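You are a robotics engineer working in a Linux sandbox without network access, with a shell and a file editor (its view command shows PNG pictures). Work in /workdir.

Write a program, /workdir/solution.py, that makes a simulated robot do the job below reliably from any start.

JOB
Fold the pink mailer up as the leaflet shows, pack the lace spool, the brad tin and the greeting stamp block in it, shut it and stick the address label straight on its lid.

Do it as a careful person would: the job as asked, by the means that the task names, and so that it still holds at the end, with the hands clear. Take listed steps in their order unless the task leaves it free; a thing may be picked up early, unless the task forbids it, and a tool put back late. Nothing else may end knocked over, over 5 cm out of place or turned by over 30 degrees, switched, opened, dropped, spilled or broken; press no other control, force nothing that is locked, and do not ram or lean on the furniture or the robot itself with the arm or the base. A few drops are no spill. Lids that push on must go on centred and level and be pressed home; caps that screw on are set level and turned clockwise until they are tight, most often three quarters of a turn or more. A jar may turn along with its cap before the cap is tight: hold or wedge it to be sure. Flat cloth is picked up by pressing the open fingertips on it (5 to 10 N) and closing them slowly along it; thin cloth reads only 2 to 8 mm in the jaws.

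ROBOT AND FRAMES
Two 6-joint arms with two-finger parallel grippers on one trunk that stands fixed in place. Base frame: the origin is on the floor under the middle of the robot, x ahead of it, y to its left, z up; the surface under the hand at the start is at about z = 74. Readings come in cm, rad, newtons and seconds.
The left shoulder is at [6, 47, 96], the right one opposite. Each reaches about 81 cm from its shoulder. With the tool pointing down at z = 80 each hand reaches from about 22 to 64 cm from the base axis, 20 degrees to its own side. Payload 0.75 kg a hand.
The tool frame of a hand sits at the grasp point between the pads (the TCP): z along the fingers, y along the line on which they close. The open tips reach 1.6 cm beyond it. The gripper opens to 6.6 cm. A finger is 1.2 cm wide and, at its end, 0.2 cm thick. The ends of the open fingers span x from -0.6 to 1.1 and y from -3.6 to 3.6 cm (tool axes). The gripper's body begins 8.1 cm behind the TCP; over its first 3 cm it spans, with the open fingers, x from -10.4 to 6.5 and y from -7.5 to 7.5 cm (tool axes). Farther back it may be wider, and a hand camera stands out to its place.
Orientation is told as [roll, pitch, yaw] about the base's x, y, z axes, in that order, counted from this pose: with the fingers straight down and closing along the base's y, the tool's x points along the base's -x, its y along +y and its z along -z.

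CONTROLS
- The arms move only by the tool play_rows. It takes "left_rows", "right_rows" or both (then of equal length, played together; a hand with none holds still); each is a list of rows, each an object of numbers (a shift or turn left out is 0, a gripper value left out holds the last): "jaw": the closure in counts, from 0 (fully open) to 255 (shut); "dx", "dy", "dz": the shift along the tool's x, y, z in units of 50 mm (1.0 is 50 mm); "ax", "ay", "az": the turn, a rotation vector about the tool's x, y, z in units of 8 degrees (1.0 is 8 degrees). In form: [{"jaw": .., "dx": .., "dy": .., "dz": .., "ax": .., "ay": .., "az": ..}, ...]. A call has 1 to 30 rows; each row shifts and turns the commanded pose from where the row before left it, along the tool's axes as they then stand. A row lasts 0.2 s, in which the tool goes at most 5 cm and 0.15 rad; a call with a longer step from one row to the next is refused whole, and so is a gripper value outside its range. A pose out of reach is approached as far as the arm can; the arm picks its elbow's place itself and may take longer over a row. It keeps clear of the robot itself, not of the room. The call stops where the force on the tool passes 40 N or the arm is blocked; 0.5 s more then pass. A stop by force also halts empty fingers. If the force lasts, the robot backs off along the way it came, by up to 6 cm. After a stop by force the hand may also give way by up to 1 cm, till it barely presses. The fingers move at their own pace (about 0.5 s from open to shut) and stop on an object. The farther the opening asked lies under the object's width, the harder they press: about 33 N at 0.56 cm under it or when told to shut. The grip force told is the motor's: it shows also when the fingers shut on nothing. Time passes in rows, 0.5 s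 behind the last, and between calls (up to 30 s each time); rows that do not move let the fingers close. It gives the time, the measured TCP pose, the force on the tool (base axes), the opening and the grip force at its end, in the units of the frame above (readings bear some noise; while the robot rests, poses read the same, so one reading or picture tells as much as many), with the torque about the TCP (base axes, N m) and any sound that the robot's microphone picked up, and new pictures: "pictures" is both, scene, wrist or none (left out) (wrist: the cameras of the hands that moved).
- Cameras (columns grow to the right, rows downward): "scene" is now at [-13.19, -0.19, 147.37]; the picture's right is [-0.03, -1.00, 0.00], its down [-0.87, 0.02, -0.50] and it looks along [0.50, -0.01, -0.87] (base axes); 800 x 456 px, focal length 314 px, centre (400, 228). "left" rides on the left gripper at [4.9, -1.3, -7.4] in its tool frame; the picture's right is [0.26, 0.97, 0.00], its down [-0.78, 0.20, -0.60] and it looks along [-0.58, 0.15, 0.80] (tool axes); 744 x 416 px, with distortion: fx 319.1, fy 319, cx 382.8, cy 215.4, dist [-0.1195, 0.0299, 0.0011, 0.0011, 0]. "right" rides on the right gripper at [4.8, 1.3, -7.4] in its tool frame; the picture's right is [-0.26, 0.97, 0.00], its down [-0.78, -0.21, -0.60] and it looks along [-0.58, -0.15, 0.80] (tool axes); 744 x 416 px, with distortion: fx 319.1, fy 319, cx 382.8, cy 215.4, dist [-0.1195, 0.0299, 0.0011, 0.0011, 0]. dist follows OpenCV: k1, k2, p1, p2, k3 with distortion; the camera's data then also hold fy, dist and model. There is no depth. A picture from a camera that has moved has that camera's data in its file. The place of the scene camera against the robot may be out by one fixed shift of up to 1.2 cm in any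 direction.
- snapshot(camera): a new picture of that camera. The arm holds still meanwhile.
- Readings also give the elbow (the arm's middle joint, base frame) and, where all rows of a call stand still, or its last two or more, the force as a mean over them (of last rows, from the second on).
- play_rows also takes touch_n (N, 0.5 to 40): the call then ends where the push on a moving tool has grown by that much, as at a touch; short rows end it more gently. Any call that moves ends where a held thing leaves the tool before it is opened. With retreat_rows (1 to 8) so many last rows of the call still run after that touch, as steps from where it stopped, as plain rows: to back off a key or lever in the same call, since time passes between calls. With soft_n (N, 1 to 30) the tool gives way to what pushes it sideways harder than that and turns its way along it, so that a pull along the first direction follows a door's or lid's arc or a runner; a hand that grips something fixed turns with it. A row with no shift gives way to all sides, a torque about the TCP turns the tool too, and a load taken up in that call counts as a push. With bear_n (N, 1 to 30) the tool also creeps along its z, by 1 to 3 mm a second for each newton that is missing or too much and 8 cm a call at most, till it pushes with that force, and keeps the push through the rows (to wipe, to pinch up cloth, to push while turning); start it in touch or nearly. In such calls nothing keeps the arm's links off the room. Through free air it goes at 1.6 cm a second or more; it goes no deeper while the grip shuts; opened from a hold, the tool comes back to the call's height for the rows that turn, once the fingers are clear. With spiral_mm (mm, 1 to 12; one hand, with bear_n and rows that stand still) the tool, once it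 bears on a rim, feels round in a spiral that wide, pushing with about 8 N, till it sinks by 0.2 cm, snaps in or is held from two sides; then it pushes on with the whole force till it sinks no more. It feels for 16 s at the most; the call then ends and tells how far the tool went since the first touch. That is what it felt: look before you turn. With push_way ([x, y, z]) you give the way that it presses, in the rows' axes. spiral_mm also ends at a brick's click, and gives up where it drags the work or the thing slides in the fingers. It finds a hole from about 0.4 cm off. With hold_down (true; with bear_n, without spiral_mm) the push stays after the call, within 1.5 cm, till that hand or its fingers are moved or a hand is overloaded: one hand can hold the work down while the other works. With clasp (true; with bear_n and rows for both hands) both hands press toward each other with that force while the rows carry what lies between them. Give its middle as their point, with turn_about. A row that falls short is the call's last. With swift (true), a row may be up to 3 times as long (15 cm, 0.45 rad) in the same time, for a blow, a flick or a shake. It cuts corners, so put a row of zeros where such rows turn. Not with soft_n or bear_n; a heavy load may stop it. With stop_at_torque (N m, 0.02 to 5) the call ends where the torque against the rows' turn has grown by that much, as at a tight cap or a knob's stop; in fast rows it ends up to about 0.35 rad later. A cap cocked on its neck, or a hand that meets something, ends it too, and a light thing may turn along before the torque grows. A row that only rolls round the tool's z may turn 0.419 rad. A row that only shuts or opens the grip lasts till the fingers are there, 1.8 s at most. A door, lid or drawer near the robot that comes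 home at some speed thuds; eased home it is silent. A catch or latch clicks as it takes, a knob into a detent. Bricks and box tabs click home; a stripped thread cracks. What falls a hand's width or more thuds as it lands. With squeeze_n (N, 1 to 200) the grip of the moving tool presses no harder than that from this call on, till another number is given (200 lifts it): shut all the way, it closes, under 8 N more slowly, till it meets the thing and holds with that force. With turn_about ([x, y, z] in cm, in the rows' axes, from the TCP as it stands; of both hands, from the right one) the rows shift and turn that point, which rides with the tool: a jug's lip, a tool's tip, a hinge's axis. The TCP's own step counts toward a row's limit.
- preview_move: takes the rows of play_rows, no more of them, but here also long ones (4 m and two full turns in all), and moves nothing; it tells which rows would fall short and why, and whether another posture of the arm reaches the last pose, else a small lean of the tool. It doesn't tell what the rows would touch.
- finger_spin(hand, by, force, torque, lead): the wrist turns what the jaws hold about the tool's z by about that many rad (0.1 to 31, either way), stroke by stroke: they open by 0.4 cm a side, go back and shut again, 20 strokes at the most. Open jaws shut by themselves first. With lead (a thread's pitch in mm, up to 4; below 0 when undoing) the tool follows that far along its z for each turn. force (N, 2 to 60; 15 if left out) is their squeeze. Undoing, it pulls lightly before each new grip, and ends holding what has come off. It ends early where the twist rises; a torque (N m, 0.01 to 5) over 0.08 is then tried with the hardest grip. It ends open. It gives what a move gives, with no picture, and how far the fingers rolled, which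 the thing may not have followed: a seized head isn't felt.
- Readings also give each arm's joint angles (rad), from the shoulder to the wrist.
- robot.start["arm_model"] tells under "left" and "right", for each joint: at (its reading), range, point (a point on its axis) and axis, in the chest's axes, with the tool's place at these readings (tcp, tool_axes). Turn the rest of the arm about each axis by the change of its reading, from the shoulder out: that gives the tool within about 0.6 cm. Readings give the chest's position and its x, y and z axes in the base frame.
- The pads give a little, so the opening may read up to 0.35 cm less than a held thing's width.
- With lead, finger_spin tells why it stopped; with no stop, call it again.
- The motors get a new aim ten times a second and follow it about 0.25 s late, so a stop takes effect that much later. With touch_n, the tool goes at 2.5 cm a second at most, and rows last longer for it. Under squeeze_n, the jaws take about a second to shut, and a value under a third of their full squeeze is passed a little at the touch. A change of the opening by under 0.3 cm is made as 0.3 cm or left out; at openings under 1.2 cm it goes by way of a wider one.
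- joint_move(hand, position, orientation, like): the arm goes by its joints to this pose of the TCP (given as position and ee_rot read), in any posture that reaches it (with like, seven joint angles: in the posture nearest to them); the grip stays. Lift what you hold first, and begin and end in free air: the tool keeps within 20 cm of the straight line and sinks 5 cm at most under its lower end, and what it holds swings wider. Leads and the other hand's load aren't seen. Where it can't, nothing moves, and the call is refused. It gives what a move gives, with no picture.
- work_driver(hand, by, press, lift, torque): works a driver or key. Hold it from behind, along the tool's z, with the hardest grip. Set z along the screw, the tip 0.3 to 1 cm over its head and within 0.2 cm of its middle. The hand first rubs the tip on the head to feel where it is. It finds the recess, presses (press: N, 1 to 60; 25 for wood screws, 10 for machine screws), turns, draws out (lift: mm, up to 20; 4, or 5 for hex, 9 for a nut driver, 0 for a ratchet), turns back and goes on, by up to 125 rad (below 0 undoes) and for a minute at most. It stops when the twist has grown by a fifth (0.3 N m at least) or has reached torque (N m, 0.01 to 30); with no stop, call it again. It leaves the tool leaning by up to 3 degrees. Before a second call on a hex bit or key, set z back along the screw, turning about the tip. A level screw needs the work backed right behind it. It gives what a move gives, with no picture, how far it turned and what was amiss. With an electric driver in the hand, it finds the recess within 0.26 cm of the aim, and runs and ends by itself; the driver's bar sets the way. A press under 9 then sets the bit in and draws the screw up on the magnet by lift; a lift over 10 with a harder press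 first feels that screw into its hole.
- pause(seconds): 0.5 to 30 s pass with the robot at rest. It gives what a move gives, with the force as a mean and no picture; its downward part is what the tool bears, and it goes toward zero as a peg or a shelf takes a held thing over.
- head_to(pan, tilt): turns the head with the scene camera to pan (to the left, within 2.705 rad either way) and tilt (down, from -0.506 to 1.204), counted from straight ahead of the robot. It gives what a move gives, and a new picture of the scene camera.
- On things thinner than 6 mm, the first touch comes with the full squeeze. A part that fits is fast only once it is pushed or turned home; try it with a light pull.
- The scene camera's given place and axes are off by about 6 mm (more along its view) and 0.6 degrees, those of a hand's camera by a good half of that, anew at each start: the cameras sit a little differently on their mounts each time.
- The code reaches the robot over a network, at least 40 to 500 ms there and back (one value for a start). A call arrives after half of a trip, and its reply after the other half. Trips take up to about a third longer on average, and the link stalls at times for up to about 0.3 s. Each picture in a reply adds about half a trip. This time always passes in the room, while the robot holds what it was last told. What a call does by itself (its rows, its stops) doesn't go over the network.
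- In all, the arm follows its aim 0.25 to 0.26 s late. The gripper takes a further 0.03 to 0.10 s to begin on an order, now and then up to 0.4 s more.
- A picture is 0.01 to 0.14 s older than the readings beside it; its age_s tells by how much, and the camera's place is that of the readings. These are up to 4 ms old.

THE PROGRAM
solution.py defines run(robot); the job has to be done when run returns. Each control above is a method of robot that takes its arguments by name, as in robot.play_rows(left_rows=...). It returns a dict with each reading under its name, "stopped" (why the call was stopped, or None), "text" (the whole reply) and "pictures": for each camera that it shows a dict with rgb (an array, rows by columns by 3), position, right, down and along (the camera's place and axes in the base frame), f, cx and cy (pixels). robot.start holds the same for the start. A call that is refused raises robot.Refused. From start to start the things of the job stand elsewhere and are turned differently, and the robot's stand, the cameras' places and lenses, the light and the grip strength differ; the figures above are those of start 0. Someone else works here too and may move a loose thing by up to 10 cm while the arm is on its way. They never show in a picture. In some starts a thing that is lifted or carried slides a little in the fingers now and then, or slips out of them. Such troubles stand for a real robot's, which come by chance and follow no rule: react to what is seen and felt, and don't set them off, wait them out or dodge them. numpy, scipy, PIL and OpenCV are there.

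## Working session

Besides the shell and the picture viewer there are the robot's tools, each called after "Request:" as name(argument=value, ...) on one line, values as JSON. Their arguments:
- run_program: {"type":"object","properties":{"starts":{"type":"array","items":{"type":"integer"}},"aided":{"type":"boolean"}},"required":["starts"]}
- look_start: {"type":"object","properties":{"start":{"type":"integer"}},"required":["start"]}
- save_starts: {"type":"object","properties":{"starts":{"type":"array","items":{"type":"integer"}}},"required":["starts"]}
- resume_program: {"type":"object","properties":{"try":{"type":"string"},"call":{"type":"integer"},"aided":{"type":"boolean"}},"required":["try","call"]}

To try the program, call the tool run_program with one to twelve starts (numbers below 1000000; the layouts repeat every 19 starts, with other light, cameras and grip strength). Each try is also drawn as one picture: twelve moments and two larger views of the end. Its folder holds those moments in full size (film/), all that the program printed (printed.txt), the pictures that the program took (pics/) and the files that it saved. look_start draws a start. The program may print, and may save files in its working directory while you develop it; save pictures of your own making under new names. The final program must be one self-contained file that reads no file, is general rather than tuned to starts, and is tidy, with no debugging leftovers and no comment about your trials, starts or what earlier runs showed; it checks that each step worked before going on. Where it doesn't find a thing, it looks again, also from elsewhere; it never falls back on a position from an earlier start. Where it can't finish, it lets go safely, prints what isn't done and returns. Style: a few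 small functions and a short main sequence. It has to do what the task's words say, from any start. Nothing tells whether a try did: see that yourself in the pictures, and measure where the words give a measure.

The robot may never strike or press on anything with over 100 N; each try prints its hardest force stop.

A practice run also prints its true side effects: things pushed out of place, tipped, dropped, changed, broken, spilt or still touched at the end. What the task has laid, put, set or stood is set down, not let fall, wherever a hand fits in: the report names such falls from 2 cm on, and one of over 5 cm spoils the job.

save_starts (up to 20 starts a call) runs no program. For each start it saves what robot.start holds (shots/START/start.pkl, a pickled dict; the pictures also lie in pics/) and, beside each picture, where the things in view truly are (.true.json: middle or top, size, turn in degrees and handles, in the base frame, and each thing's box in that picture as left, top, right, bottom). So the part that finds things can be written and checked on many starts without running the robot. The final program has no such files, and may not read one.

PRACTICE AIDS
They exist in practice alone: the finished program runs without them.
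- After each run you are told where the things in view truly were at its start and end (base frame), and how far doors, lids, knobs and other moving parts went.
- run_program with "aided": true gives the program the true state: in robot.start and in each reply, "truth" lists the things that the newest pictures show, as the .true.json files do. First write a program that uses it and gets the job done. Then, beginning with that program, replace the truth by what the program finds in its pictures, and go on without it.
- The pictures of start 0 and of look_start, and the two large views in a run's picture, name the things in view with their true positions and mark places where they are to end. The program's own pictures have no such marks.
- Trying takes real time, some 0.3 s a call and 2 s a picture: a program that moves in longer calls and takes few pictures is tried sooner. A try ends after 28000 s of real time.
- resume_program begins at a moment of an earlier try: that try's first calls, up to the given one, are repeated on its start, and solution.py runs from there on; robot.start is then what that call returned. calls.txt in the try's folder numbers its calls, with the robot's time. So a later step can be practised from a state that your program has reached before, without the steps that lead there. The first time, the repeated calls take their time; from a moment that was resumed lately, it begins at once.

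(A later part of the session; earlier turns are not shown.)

```bash
cd /workdir; ls; ls src dev; wc -l src/*.py
```

```text
dev
pics
runs
shots
solution.py
src
start0
v
dev:
aid.py
all.py
base0.py
base1.py
base2.py
cal.py
cam.py
e10.py
e11.py
e2.py
e3.py
e4.py
e5.py
e6.py
e7.py
e8.py
e9.py
fit0.py
kin.py
loc.py
mk.sh
mk2.sh
off.py
old_shovel.py
sheet.py
sim.py
t1.py
t10.py
t2.py
t3.py
t4.py
t5.py
t6.py
t7.py
t8.py
t9.py
top.py

src:
a_geometry.py
b_rig.py
c_mailer.py
e_fold.py
e_pack.py
e_shut.py
  179 src/a_geometry.py
  166 src/b_rig.py
   65 src/c_mailer.py
  258 src/e_fold.py
   78 src/e_pack.py
   70 src/e_shut.py
  816 total
```

```bash
cd /workdir; cat src/a_geometry.py src/b_rig.py src/c_mailer.py
```

```text
"""Folds a mailer box from its flat blank, packs three things in it, shuts it and labels it."""
import re
from collections import namedtuple

import cv2
import numpy as np
from scipy.ndimage import map_coordinates
from scipy.optimize import least_squares
from scipy.spatial.transform import Rotation

TABLE = 74.0
OPEN = 6.6
HANDS = ('left', 'right')
OTHER = {'left': 'right', 'right': 'left'}
SIGN = {'left': -1, 'right': 1}

Aim = namedtuple('Aim', 'p R gap')


class Failed(Exception):
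    """A step could not be done."""


# ---------------------------------------------------------------- geometry

def vec(*v):
    return np.array(v, float)


def unit(v):
    return np.asarray(v, float) / np.linalg.norm(v)


def sin(degrees):
    return np.sin(np.radians(degrees))


def cos(degrees):
    return np.cos(np.radians(degrees))


def turn(rotvec):
    return Rotation.from_rotvec(rotvec).as_matrix()


def rotvec(R):
    return Rotation.from_matrix(R).as_rotvec()


def rot_y(a):
    c, s = np.cos(a), np.sin(a)
    return np.array([[c, 0, s], [0, 1, 0], [-s, 0, c]])


def rot_z(a):
    c, s = np.cos(a), np.sin(a)
    return np.array([[c, -s, 0], [s, c, 0], [0, 0, 1]])


def wrap(a, period=2 * np.pi):
    return (a + period / 2) % period - period / 2


def down(x=0, y=0):
    """The direction of fingers that point down and lean, tip first, by so many degrees toward x and y."""
    return unit([np.tan(np.radians(x)), np.tan(np.radians(y)), -1])


class Frame:
    """An origin and three axes, possibly mirrored, in which places for a hand are told."""

    def __init__(self, origin, axes):
        self.origin, self.axes = np.asarray(origin, float), axes

    def point(self, p):
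        return self.origin + np.asarray(p, float) @ self.axes.T

    def local(self, p):
        return (np.asarray(p, float) - self.origin) @ self.axes

    def aim(self, tip, along, camera, gap, finger=None):
        """The tool pose with the fingers along a direction and the hand camera on a given side.

        The tip of the finger on the side `finger`, else the point between both tips, comes to `tip`."""
        z = unit(self.axes @ along)
        y = unit(np.cross(z, self.axes @ camera))
        R = np.column_stack([np.cross(y, z), y, z])
        which = 0 if finger is None else np.sign(y @ self.axes @ finger)
        return Aim(self.point(tip) - R @ vec(.25, which * gap / 2, 1.6), R, gap)


BASE = Frame([0, 0, 0], np.eye(3))


def shifted(aim, x=0, y=0, z=0):
    return aim._replace(p=aim.p + vec(x, y, z))


# ---------------------------------------------------------------- the arms

JOINT_LOW = vec(-3.054, -1.815, .2, -3.054, -1.83, -3.054)
JOINT_HIGH = vec(3.054, 1.22, 3.1, 3.054, 2.199, 3.054)
STIFFNESS = vec(80, 280, 270, 60, 120, 10)
UPPER_ARM, FOREARM, HAND_LENGTH = vec(5.95, 0, 30), 30.0, 19.97


def shoulder(hand):
    return vec(6, -47 * SIGN[hand], 96)


def easy_aim(hand, tip, lean, gap=0):
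    """Fingertips at a place, with the hand in the plane of the arm and leaning back toward the shoulder."""
    away = unit((tip - shoulder(hand)) * [1, 1, 0])
    return BASE.aim(tip, sin(lean) * away - vec(0, 0, cos(lean)), -away, gap)


def swung(hand, aim, toward, distance):
    """The aim moved by the waist alone, the softest joint, to the side on which a direction lies."""
    reach = aim.p - shoulder(hand)
    spin = rot_z(np.sign(np.cross(reach, toward)[2]) * distance / np.hypot(*reach[:2]))
    return Aim(shoulder(hand) + spin @ reach, spin @ aim.R, aim.gap)


def arm_chain(hand, q):
    """Elbow, wrist, tool point, tool axes and the six joint axes."""
    m = SIGN[hand]
    R1 = rot_z(m * q[0])
    R2 = R1 @ rot_y(q[1])
    R3 = R2 @ rot_y(q[2])
    R4 = R3 @ rot_z(m * q[3])
    R5 = R4 @ rot_y(q[4])
    R6 = R5 @ rot_z(m * q[5])
    elbow = shoulder(hand) + R2 @ UPPER_ARM
    wrist = elbow + R3[:, 2] * FOREARM
    axes = [m * R1[:, 2], R1[:, 1], R1[:, 1], m * R3[:, 2], R4[:, 1], m * R5[:, 2]]
    return elbow, wrist, wrist + R6[:, 2] * HAND_LENGTH, R6, np.array(axes)


def forward(hand, q):
    return arm_chain(hand, q)[2:4]


def inverse(hand, p, R):
    """Joint angles for a tool pose, or None where it is out of reach."""
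    m, upper = SIGN[hand], np.linalg.norm(UPPER_ARM)
    w = p - HAND_LENGTH * R[:, 2] - shoulder(hand)
    bend = (w @ w - upper ** 2 - FOREARM ** 2) / (2 * upper * FOREARM)
    if abs(bend) > 1:
        return None
    bend, crank = np.arccos(bend), np.arctan2(UPPER_ARM[0], UPPER_ARM[2])
    waist = np.arctan2(w[1], w[0])
    lift = np.arctan2(np.hypot(w[0], w[1]), w[2]) - crank
    lift -= np.arctan2(FOREARM * np.sin(bend), upper + FOREARM * np.cos(bend))
    M = (rot_z(waist) @ rot_y(lift + bend + crank)).T @ R
    q = vec(m * waist, lift, bend + crank, m * np.arctan2(M[1, 2], M[0, 2]),
            np.arccos(np.clip(M[2, 2], -1, 1)), m * np.arctan2(M[2, 1], -M[2, 0]))
    return q if (q > JOINT_LOW).all() and (q < JOINT_HIGH).all() else None


def pushing(hand, aim, force):
    """The aim beyond a touch at which the soft joints press there with the fingertips with a force (N)."""
    q = inverse(hand, aim.p, aim.R)
    if q is None:
        return aim
    elbow, wrist, p, R, axes = arm_chain(hand, q)
    levers = p + 1.6 * R[:, 2] - np.array([shoulder(hand), shoulder(hand), elbow, wrist, wrist, wrist])
    return Aim(*forward(hand, q + (np.cross(levers / 100, force) * axes).sum(1) / STIFFNESS), aim.gap)


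def gravity_load(hand, q):
    """Rough torque (N m) that the arm's weight puts on each joint."""
    elbow, wrist, _, R, axes = arm_chain(hand, q)
    pivots = np.array([shoulder(hand), shoulder(hand), elbow, wrist, wrist, wrist])
    load = np.zeros(6)
    for centre, mass, last in (((pivots[0] + elbow) / 2, .8, 2), ((elbow + wrist) / 2, .7, 3),
                               (wrist + 8 * R[:, 2], .9, 6)):
        arm = (centre - pivots[:last]) / 100
        load[:last] += 9.81 * mass * (arm[:, 0] * axes[:last, 1] - arm[:, 1] * axes[:last, 0])
    return load


# ---------------------------------------------------------------- moving

FRICTION = np.radians([.14, .9, .46, .13, .24, .16])
SAG = np.radians([0, -.165, -.06, -.5, -.6, 0])
FINGERS_DOWN = np.diag([-1., 1, -1])


def jaw(gap):
    return round(255 * (1 - gap / OPEN))


class Arm:
    """One arm: its calibration, where it is meant to be, and the pose that its motors were told."""

    def __init__(self, hand, reading):
        self.hand = hand
        self.offset, self.flex, self.shift = np.zeros(6), np.zeros(6), np.zeros(3)
        self.way, self.bias = np.zeros(6), np.zeros(6)
        self.read(reading)
        self.aim = Aim(*self.true_pose(), OPEN)
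        self.stop()

    def read(self, reading):
        R = Rotation.from_euler('xyz', reading[self.hand + '_ee_rot']).as_matrix() @ FINGERS_DOWN
        self.pose = np.array(reading[self.hand + '_position']), R
        self.q = inverse(self.hand, *self.pose)
        if self.q is None:
            self.q = np.delete(reading[self.hand + '_joint angles'], 2)
        self.force = np.array(reading[self.hand + '_ft_force'])
        self.gap = reading[self.hand + '_gripper_width']

    def stop(self, keep_aim=False):
        """After a stop the motors hold about the pose that was reached."""
        self.told, self.exact = forward(self.hand, self.q + .65 * SAG * gravity_load(self.hand, self.q)), False
        if not keep_aim:
            self.q_aim, self.aim = self.q.copy(), Aim(*self.true_pose(), self.aim.gap)

    def true_pose(self):
        p, R = forward(self.hand, self.q + self.offset + self.flex * gravity_load(self.hand, self.q))
        return p + self.shift, R

    def joints(self, aim):
        """The joint readings at which the tool truly is at aim, or None."""
        q = inverse(self.hand, aim.p - self.shift, aim.R)
        return None if q is None else q - self.offset - self.flex * gravity_load(self.hand, q)

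    def row(self, aim, slack):
        """The row that takes the tool on to aim, with the joints' sag and (unless slack) friction allowed for."""
        q = self.joints(aim)
        if not slack:
            self.way = np.clip(self.way + (q - self.q_aim) / np.radians(.1), -1, 1)
        p, R = forward(self.hand, q + self.way * FRICTION + SAG * gravity_load(self.hand, q) + self.bias)
        shift, spin = self.told[1].T @ (p - self.told[0]), rotvec(self.told[1].T @ R)
        spin *= min(1, .148 / max(np.linalg.norm(spin), 1e-9))
        shift *= min(1, 4.9 / max(np.linalg.norm(shift), 1e-9))
        self.told = self.told[0] + self.told[1] @ shift, self.told[1] @ turn(spin)
        self.q_aim, self.aim = q, aim
        values = [*shift / 5, *np.degrees(spin) / 8, jaw(aim.gap)]
        return dict(zip(('dx', 'dy', 'dz', 'ax', 'ay', 'az', 'jaw'), map(float, values)))

    def line(self, aims, step, start=None):
        """Straight pieces through the aims, at most step cm a row."""
        path = [start or self.aim]
        for b in aims:
            a = path[-1]
            spin = rotvec(a.R.T @ b.R)
            n = int(np.ceil(max(np.linalg.norm(b.p - a.p) / step, np.linalg.norm(spin) / min(.12, .08 * step), .1)))
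            path += [Aim(a.p + (b.p - a.p) * t, a.R @ turn(spin * t), b.gap) for t in np.arange(1, n + 1) / n]
        return path[1:]

    def arc(self, start, aim):
        """The way to an aim on which the joints turn evenly; for long moves in free air."""
        a, b = inverse(self.hand, *start[:2]), inverse(self.hand, *aim[:2])
        if a is None or b is None:
            raise Failed(f'a place is out of the {self.hand} arm\'s reach')
        for n in range(1, 200):
            poses = [forward(self.hand, a + (b - a) * t) for t in np.linspace(0, 1, n + 1)]
            if all(np.linalg.norm(u[0] - v[0]) < 3.5 and np.linalg.norm(rotvec(u[1].T @ v[1])) < .125
                   for u, v in zip(poses, poses[1:])):
                return [Aim(p, R, aim.gap) for p, R in poses[1:]]


class Rig:
    """Both arms, moved in true coordinates."""

    def __init__(self, robot):
        self.robot = robot
        self.arms = {hand: Arm(hand, robot.start) for hand in HANDS}
        self.reply, self.clicks = robot.start, 0

    def take(self, reply):
        self.reply = reply
        self.clicks += sum(line.count('click') for line in reply['text'].splitlines() if line.startswith('heard'))
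        for arm in self.arms.values():
            arm.read(reply)

    def play(self, paths, free=False, slack=False, **options):
        """Plays paths (hand: aims, one a row). Tells whether they ran to their end."""
        n, done = max(map(len, paths.values())), 0
        if any(self.arms[hand].joints(aim) is None for hand in paths for aim in paths[hand]):
            raise Failed('a place is out of reach')
        before = {hand: arm.q for hand, arm in self.arms.items()}
        while done < n:
            rows = {hand + '_rows': [self.arms[hand].row(path[min(i, len(path) - 1)], slack)
                                     for i in range(done, min(n, done + 30))] for hand, path in paths.items()}
            self.take(self.robot.play_rows(**rows, **options))
            stopped = self.reply['stopped'] or ''
            if 'left the tool' in stopped:
                done += int(re.search(r'row (\d+)', stopped)[1]) - 1
                paths = {hand: paths.get(hand, [arm.aim]) for hand, arm in self.arms.items()}
                for arm in self.arms.values():
                    arm.stop(keep_aim=True)
            elif stopped or 'out of reach' in self.reply['text']:
                for hand in HANDS if stopped else paths:
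                    self.arms[hand].stop()
                return False
            else:
                done += 30
        for hand in paths if free else ():
            arm = self.arms[hand]
            arm.bias += .3 * np.clip(arm.q_aim - arm.q, -.015, .015) * (abs(arm.q - before[hand]) > .015) * arm.exact
        return True

    def move(self, hand, *aims, step=1.5, **options):
        return self.play({hand: self.arms[hand].line(aims, step)}, **options)

    def both(self, aims, step=1.5, **options):
        """Moves both hands in step through their lists of aims."""
        paths = {hand: self.arms[hand].line(aims[hand], step) for hand in HANDS}
        n = max(map(len, paths.values()))
        return self.play({hand: [path[i * len(path) // n] for i in range(n)] for hand, path in paths.items()}, **options)

    def grip(self, hand, gap, squeeze=200):
        """Opens or shuts the fingers and tells the opening that they come to."""
        self.arms[hand].aim = self.arms[hand].aim._replace(gap=gap)
        for _ in range(3):
            self.take(self.robot.play_rows(**{hand + '_rows': [{'jaw': jaw(gap)}]}, squeeze_n=squeeze))
            if not self.reply['stopped']:
                break
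            for arm in self.arms.values():
                arm.stop()
        return self.arms[hand].gap

    def wait(self, seconds):
        self.take(self.robot.pause(seconds=seconds))

    def restate(self, hand):
        """Tells the motors their pose outright, since rows only count on from the last one."""
        arm = self.arms[hand]
        angles = Rotation.from_matrix(arm.told[1] @ FINGERS_DOWN).as_euler('xyz')
        self.take(self.robot.joint_move(hand=hand, position=arm.told[0].tolist(), orientation=angles.tolist(),
                                        like=np.insert(arm.q, 2, 0).tolist()))
        arm.exact = True

    def travel(self, hand, aim, height):
        """Goes up till the fingers are height cm over the table, across, and down to aim."""
        arm = self.arms[hand]
        up, over = (shifted(a, z=max(0, TABLE + height + 1.6 - a.p[2])) for a in (arm.aim, aim))
        if not arm.exact:
            self.move(hand, up, step=3)
            self.restate(hand)
        path = arm.line([up], 3) + arm.arc(up, over) + [over] + arm.line([aim], 2, start=over)
        if not self.play({hand: path}, free=True):
            raise Failed(f'the {hand} arm was stopped on its way')


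# ---------------------------------------------------------------- the mailer

CARD = .3
HALF_WIDTH, HALF_DEPTH, WALL = 9.33, 5.65, 6.33
EAR_X, EAR, SIDE_END, TOP_END, INNER_END = 9.0, 5.26, 15.65, 16.3, 22.45
LID_Y, TUCK_Y, WING_X = 11.94, 22.94, 8.22

Panel = namedtuple('Panel', 'parent pivot axis outline')


def blank_panels():
    """The blank lying flat, x to the right and y toward the lid. Angles count toward the shut box."""
    def mirrored(half):
        return half + [(-x, y) for x, y in reversed(half)]

    def both_ends(half):
        return half + [(x, -y) for x, y in reversed(half)]

    panels = {
        'base': Panel(None, (0, 0), (1, 0), mirrored([(HALF_WIDTH, -HALF_DEPTH), (HALF_WIDTH, HALF_DEPTH)])),
        'front wall': Panel('base', (0, -HALF_DEPTH), (-1, 0), mirrored([(EAR_X, -11.98), (EAR_X, -HALF_DEPTH)])),
        'back wall': Panel('base', (0, HALF_DEPTH), (1, 0), mirrored([(EAR_X, HALF_DEPTH), (EAR_X, LID_Y)])),
        'lid': Panel('back wall', (0, LID_Y), (1, 0), mirrored([(WING_X, LID_Y), (WING_X, TUCK_Y)])),
        'tuck flap': Panel('lid', (0, TUCK_Y), (1, 0),
                           mirrored([(7.75, TUCK_Y), (7.75, 26.6), (7.2, 28), (5.75, 28.57)]))}
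    ear = [(EAR_X, 5.9), (EAR_X + EAR, 5.9), (EAR_X + EAR, 10.17), (11.63, 11.66), (EAR_X, 11.66)]
    wing = [(WING_X, 12.2), (10.58, 13.04), (12.51, 15.09), (13.6, 16.9), (13.6, 20.37), (WING_X, 22.25)]
    for hand, s in SIGN.items():
        for name, parent, x, outline in (
                ('front ear', 'front wall', EAR_X, [(x, -y) for x, y in reversed(ear)]),
                ('back ear', 'back wall', EAR_X, ear),
                ('outer wall', 'base', HALF_WIDTH, both_ends([(HALF_WIDTH, -5.65), (SIDE_END, -5.65)])),
                ('wall top', hand + ' outer wall', SIDE_END, both_ends([(SIDE_END, -5.4), (TOP_END, -5.4)])),
                ('inner wall', hand + ' wall top', TOP_END, both_ends([(TOP_END, -5.4), (INNER_END, -5.11)])),
                ('lid wing', 'lid', WING_X, wing)):
            panels[f'{hand} {name}'] = Panel(parent, (s * x, 0), (0, -s), [(s * u, y) for u, y in outline][::s])
    return panels


PANELS = blank_panels()


class Mailer:
    """Where the mailer lies and how far each crease is folded (degrees)."""

    def __init__(self, x, y, yaw):
        self.place = vec(x, y, yaw)
        self.angles = {name: 0. for name in PANELS if name != 'base'}

    def frame(self, hand='right'):
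        """The floor of the box on the table, with x toward the side of that hand."""
        return Frame([*self.place[:2], TABLE], rot_z(np.radians(self.place[2])) * [SIGN[hand], 1, 1])

    def panel(self, name, hand='right', angles=None):
        """The frame that carries a panel's flat coordinates (z = 0 in the middle of the card) to where it is."""
        angles = {**self.angles, **(angles or {})}
        origin, axes = np.zeros(3), np.eye(3)
        while name != 'base':
            pivot = vec(*PANELS[name].pivot, 0)
            fold = turn(vec(*PANELS[name].axis, 0) * np.radians(angles[name]))
            origin, axes, name = pivot + fold @ (origin - pivot), fold @ axes, PANELS[name].parent
        floor = self.frame()
        return Frame(floor.point(origin + [0, 0, CARD / 2]), floor.axes @ axes * [SIGN[hand], 1, 1])
```

```bash
cd /workdir; cat src/e_fold.py
```

```text
# ---------------------------------------------------------------- folding

def slide(job, goal):
    """Slides the flat blank over the table to goal (x, y, yaw) under the fingertips of both hands."""
    def at(hand, place, z):
        return easy_aim(hand, Mailer(*place).frame(hand).point((11, 9, z)), 20)
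    start = job.box.place
    for hand in HANDS:
        job.travel(hand, at(hand, start, 2.5))
    job.rig.both({hand: [at(hand, start, -.9)] for hand in HANDS}, step=.7)
    job.rig.both({hand: [at(hand, start + (goal - start) * t, -.9) for t in np.linspace(.2, 1, 5)] for hand in HANDS})
    for _ in range(3):
        lag = {hand: (at(hand, goal, 0).p - arm.true_pose()[0])[:2] for hand, arm in job.rig.arms.items()}
        if max(np.hypot(*v) for v in lag.values()) < .6:
            break
        job.rig.both({hand: [shifted(arm.aim, *lag[hand])] for hand, arm in job.rig.arms.items()}, step=.7)
    job.rig.both({hand: [at(hand, goal, -.9), at(hand, goal, 2.5)] for hand in HANDS})


def pin(job, hand, u=7., y=2.8, lean=35, force=(0, 0, -16)):
    """Pins the blank to the table with the fingertips."""
    side = job.box.frame(hand)
    over, touch = (side.aim(tip, down(x=-lean), (-1, 0, 0), 0) for tip in ((u, max(y, -2.5), 2.5), (u, y, .4)))
    job.travel(hand, over)
    job.rig.move(hand, touch, pushing(hand, touch, side.axes @ force), step=.7)
    return touch


def unpin(job, hand):
    """Takes the load off the fingertips where they stand and lifts them."""
    here = Aim(*job.rig.arms[hand].true_pose(), job.rig.arms[hand].aim.gap)
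    job.rig.move(hand, here, shifted(here, z=1), shifted(here, *vec(0, 0, 1) - 5 * here.R[:, 2]), step=1)


def let_go(job, hand, gap=None, rise=3.):
    """Opens the fingers, if asked, and draws them back along their length."""
    if gap is not None:
        job.rig.grip(hand, gap)
    aim = job.rig.arms[hand].aim
    job.rig.move(hand, aim._replace(p=aim.p - rise * aim.R[:, 2]))


def hook(job, hand, pivot, out, camera, tilt=(0, 0), gap=OPEN):
    """Gives aims for the outer fingertip of a hand, by its distance from a crease and its height."""
    side, out = job.box.frame(hand), vec(*out, 0)

    def at(distance, z, lean=5):
        return side.aim(vec(*pivot, z) + distance * out, down(*(tilt - lean * out[:2])), camera, gap, finger=out)
    return at, side.axes @ -out


def pry(job, hand, crease, length, angle=55, force=7, pinned=None):
    """Lifts the edge of a flat panel with the friction of a fingertip, far enough for it to stay off the table."""
    at, inward = hook(job, hand, *crease)
    arm = job.rig.arms[hand]

    def astray(aim):
        p, R = arm.true_pose()
        tip = vec(.25, -np.sign(aim.R[:, 1] @ inward) * OPEN / 2, 1.6)
        return p + R @ tip - aim.p - aim.R @ tip
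    job.travel(hand, at(length + 1, 2))
    job.rig.move(hand, at(length + 1, -.5), step=.7)
    table = astray(at(length + 1, 0))[2]
    job.rig.move(hand, at(length + 1, table - .2), pushing(hand, at(length - .4, table - .2), 6 * inward), step=.4)
    edge = astray(at(length, 0))
    arc = [pushing(hand, shifted(at(length * cos(a), length * sin(a)), *edge),
                   force * vec(*inward[:2] * cos(a), -sin(a)) + .3 * force * vec(*inward[:2] * sin(a), cos(a)) * min(1, a / 15))
           for a in range(0, angle + 1, 3)]
    if pinned:
        job.rig.both({hand: arc[:1], OTHER[hand]: [pushing(OTHER[hand], pinned, vec(0, 0, -20) - .5 * force * inward)]}, step=.5)
    job.rig.move(hand, *arc, step=.6)
    paths = {hand: [at(length + 1.5, length * sin(angle))]}
    if pinned:
        job.rig.both({**paths, OTHER[hand]: [pushing(OTHER[hand], pinned, vec(0, 0, -16))]})
    else:
        job.rig.move(hand, *paths[hand])


def fold_flat(job, hand, crease, length, angle, force, last=170, dwell=3, roll=.2):
    """Goes under an edge that stands at some angle and folds the panel right over; it springs back to about upright."""
    at, inward = hook(job, hand, *crease)
    radius = .72 * length

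    def behind(a):
        if a < 90:
            return at(length * cos(a), max(.7, length * sin(a) + radius - length))
        return at(radius * cos(a), .4 + (radius - .4) * sin(a), 5 + roll * (a - 90))

    def against(a):
        return pushing(hand, behind(a), force * vec(*inward[:2] * sin(a), cos(a)))
    job.travel(hand, shifted(behind(angle), *-1.5 * inward))
    job.rig.move(hand, behind(angle), *map(against, np.linspace(angle + 10, last - 20, 10)), step=.8)
    job.rig.move(hand, against(last - 10), against(last), step=.15)
    job.rig.wait(dwell)
    job.rig.move(hand, *map(behind, range(last - 15, 89, -15)), at(1.5, radius), at(2.5, length + 2))


def sweep_front_ear(job, hand, last=120, dwell=3):
    """Sweeps a front ear round its upright crease, far enough for it to spring back to nearly square."""
    side = job.box.frame(hand)

    def at(angle, z=3.8, radius=3.7):
        return side.aim((EAR_X - .8 + radius * cos(angle), radius * sin(angle) - HALF_DEPTH, z), down(x=-20), (0, -1, 0), 0)

    def against(angle):
        return pushing(hand, at(angle), side.axes @ vec(-3.5 * sin(angle), 3.5 * cos(angle), 0))
    first = job.box.angles[hand + ' front ear'] - 50
    job.travel(hand, at(first))
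    job.rig.move(hand, *map(against, np.linspace(first + 25, last, 14)), step=.8)
    job.rig.wait(dwell)
    job.rig.move(hand, *map(at, np.linspace(last - 20, 50, 4)), at(50, z=8))


def ear_grip(job, hand, wall, slant, gap=0):
    """The aim for fingers that hold a back ear at some slant, with the back wall at an angle."""
    ear = job.box.panel(hand + ' back ear', hand, {'back wall': wall, hand + ' back ear': 90})
    return ear.aim((EAR_X + 3.2, 9.2, 0), (-cos(slant), -sin(slant), 0), (-sin(slant), cos(slant), 0), gap)


def swing_back_wall(job, hand, slant, first, last, lift=0, bear=0):
    """Turns the back wall by its ear from one angle to another, with forces along the way and downward."""
    def aim(a):
        force = job.box.frame().axes @ vec(0, -lift * sin(a + 42), lift * cos(a + 42) - bear)
        return pushing(hand, ear_grip(job, hand, a, slant), force)
    job.rig.move(hand, *map(aim, np.linspace(first, last, 10)), step=.8)


def raise_back_wall(job, hand):
    """Brings the back wall upright in two strokes and goes on holding it by its ear, pressed onto the table."""
    other = OTHER[hand]
    pin(job, other, u=2, y=1, lean=25, force=(0, 0, -19))
    job.look()
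    job.travel(hand, ear_grip(job, hand, 0, 20, 3.5))
    job.rig.grip(hand, 0)
    swing_back_wall(job, hand, 20, 0, 63, lift=4)
    job.rig.wait(5)
    swing_back_wall(job, hand, 20, 58, 30)
    job.rig.grip(hand, 2.5)
    job.look()
    angle = job.box.angles['back wall']
    job.rig.move(hand, ear_grip(job, hand, angle, 52, 2.5))
    job.rig.grip(hand, 0)
    swing_back_wall(job, hand, 52, angle, 55, bear=5)
    unpin(job, other)
    job.park(other)
    swing_back_wall(job, hand, 52, 55, 78, bear=12)
    swing_back_wall(job, hand, 52, 79, 87, bear=4)


def turned(aim, point, axis, degrees):
    spin = turn(axis * np.radians(degrees))
    return Aim(point + spin @ (aim.p - point), spin @ aim.R, aim.gap)


def trim_back_wall(job, hand):
    """Holds the back wall just short of upright, where the sides clear both the lid and the ears."""
    for _ in range(5):
        job.look()
        miss, floor = 88 - job.box.angles['back wall'], job.box.frame()
        if abs(miss) < 1:
            return
        job.rig.move(hand, turned(job.rig.arms[hand].aim, floor.point((0, HALF_DEPTH, 0)), floor.axes[:, 0], miss), step=.3)
    raise Failed('the back wall does not stay upright')


def tipped(job, hand, aim, angle):
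    """An aim of the hand that holds the box, with the box tipped over its edge on that hand's side."""
    side = job.box.frame(hand)
    return turned(aim, side.point((HALF_WIDTH, 0, 0)), SIGN[hand] * side.axes[:, 1], angle)


def square_front_wall(job, hand):
    """Pushes the front wall in till its ears rest on the floor."""
    side = job.box.frame(hand)
    behind, against = (side.aim((3.5, y, 5), down(x=-20, y=15), (-1, 0, 0), 0) for y in (-8.5, -6.15))
    job.travel(hand, behind)
    job.rig.move(hand, pushing(hand, against, side.axes @ vec(0, 3, 0)), behind, step=.5)


def raise_side(job, hand):
    """Gets a finger behind the edge of a side, which the other hand lifts by tipping the box, and bends the side up."""
    side, holder = job.box.frame(hand), OTHER[hand]
    level = job.rig.arms[holder].aim

    def at(angle, tip, out=0., z=0.):
        edge = vec(2 * HALF_WIDTH * cos(tip) - HALF_WIDTH + SIDE * cos(angle), -1.5,
                   2 * HALF_WIDTH * sin(tip) + SIDE * sin(angle))
        return side.aim(edge + (out, 0, z - 2.5), down(x=-22), (1, 0, 0), 0)
    job.travel(hand, at(15, 15, 1.8, 5))
    job.rig.move(holder, *(tipped(job, holder, level, tip) for tip in (5, 10, 16)), step=.6)
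    job.rig.move(hand, at(15, 15, 1.3, -2))
    job.rig.move(hand, at(25, 15, .1), at(35, 15), at(42, 15), step=.6)
    tips = np.linspace(14, 0, 10)
    job.rig.play({hand: [at(52 - 2 / 3 * tip, tip) for tip in tips],
                  holder: [tipped(job, holder, level, 1.07 * tip) for tip in tips]})
    job.rig.move(hand, *(at(angle, 0) for angle in range(55, 96, 5)), step=1)
    job.rig.move(hand, *(at(angle, 0) for angle in range(85, 40, -10)), at(45, 0, 2))


def roll_side(job, hand):
    """Pushes a side upright, rolls its inner half over the ears and pinches that in till the tabs are in their slots."""
    side = job.box.frame(hand)

    def at(u, z, gap, lean=4, force=(0, 0, 0)):
        aim = side.aim((u, -.5, z), down(x=-lean, y=10), (0, 1, 0), gap, finger=(-1, 0, 0))
        return pushing(hand, aim, side.axes @ force)

    def rising(a, out=0.):
        return at(HALF_WIDTH + SIDE * cos(a) + .9 + out, SIDE * sin(a) - 2.8, OPEN, force=(-2, 0, 0))

    def rolling(a):
        radius = np.interp(a, (0, 85, 160), (3.9, 3.4, 5.5))
        u, z = 9 - radius * sin(a) + .45 * min(0, cos(a)), 6.4 + radius * cos(a)
        gap = min(np.interp(a, (110, 135), (11.3, 9.6)) - u, OPEN)
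        return at(u, z, gap, np.interp(a, (120, 160), (4, 0)), vec(-cos(min(a, 90)), 0, -1.1 * sin(min(a, 90))) * 19 / radius)
    job.travel(hand, rising(36, 1.5))
    job.rig.move(hand, *map(rising, range(42, 91, 8)), step=1)
    job.rig.move(hand, *map(rolling, range(5, 96, 10)), step=.8)
    job.rig.move(hand, *map(rolling, range(100, 161, 5)), step=.5)
    clicks = job.rig.clicks
    for _ in range(4):
        job.rig.move(hand, at(8.3, 1.2, 1.4, lean=0), at(8.9, 1.2, 0, lean=0), step=.2)
        job.rig.move(hand, at(8.9, 1.4, 0, 0, (0, 0, -26)), step=.3)
        if job.rig.clicks > clicks:
            job.rig.move(hand, at(8.9, 1.4, 0, 0), step=.5)
        job.rig.grip(hand, 2)
        job.rig.move(hand, at(8, 1.4, 2, lean=0), step=.5)
        if job.rig.clicks > clicks:
            break
    top = side.aim((8.8, -1.5, 6.7), down(y=5), (0, 1, 0), 0)
    job.rig.move(hand, at(7.5, 8, 3, lean=0), shifted(top, z=1.3))
    job.rig.move(hand, top, pushing(hand, top, vec(0, 0, -14)), top, shifted(top, z=2), step=.4)


def side_grip(box, hand, gap=0):
    return box.frame(hand).aim((EAR_X, -2.6, 3), down(), (0, 1, 0), gap)


def hold_side(job, hand):
    """Takes the box by a finished side."""
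    job.travel(hand, side_grip(job.box, hand, 3))
    job.rig.grip(hand, 0)
    job.rig.move(hand, pushing(hand, side_grip(job.box, hand), vec(0, 0, -4)), step=.3)


def carry_box(job, hand, place):
    """Draws the box by the side that a hand holds to a place (x, y, yaw) and lets go."""
    job.rig.move(hand, side_grip(job.box, hand), side_grip(Mailer(*place), hand), step=.8)
    let_go(job, hand, 3, rise=7)


SIDE = INNER_END + .25 - HALF_WIDTH
FRONT_EDGE = (-3.5, -HALF_DEPTH), (0, -1), (1, 0, 0)
FRONT_CREASE = (3.5, -HALF_DEPTH), (0, -1), (-1, 0, 0), (-35, 0)
EAR_EDGE = (EAR_X, 8), (1, 0), (0, -1, 0)
EAR_CREASE = *EAR_EDGE, (-25, 0), 0
```

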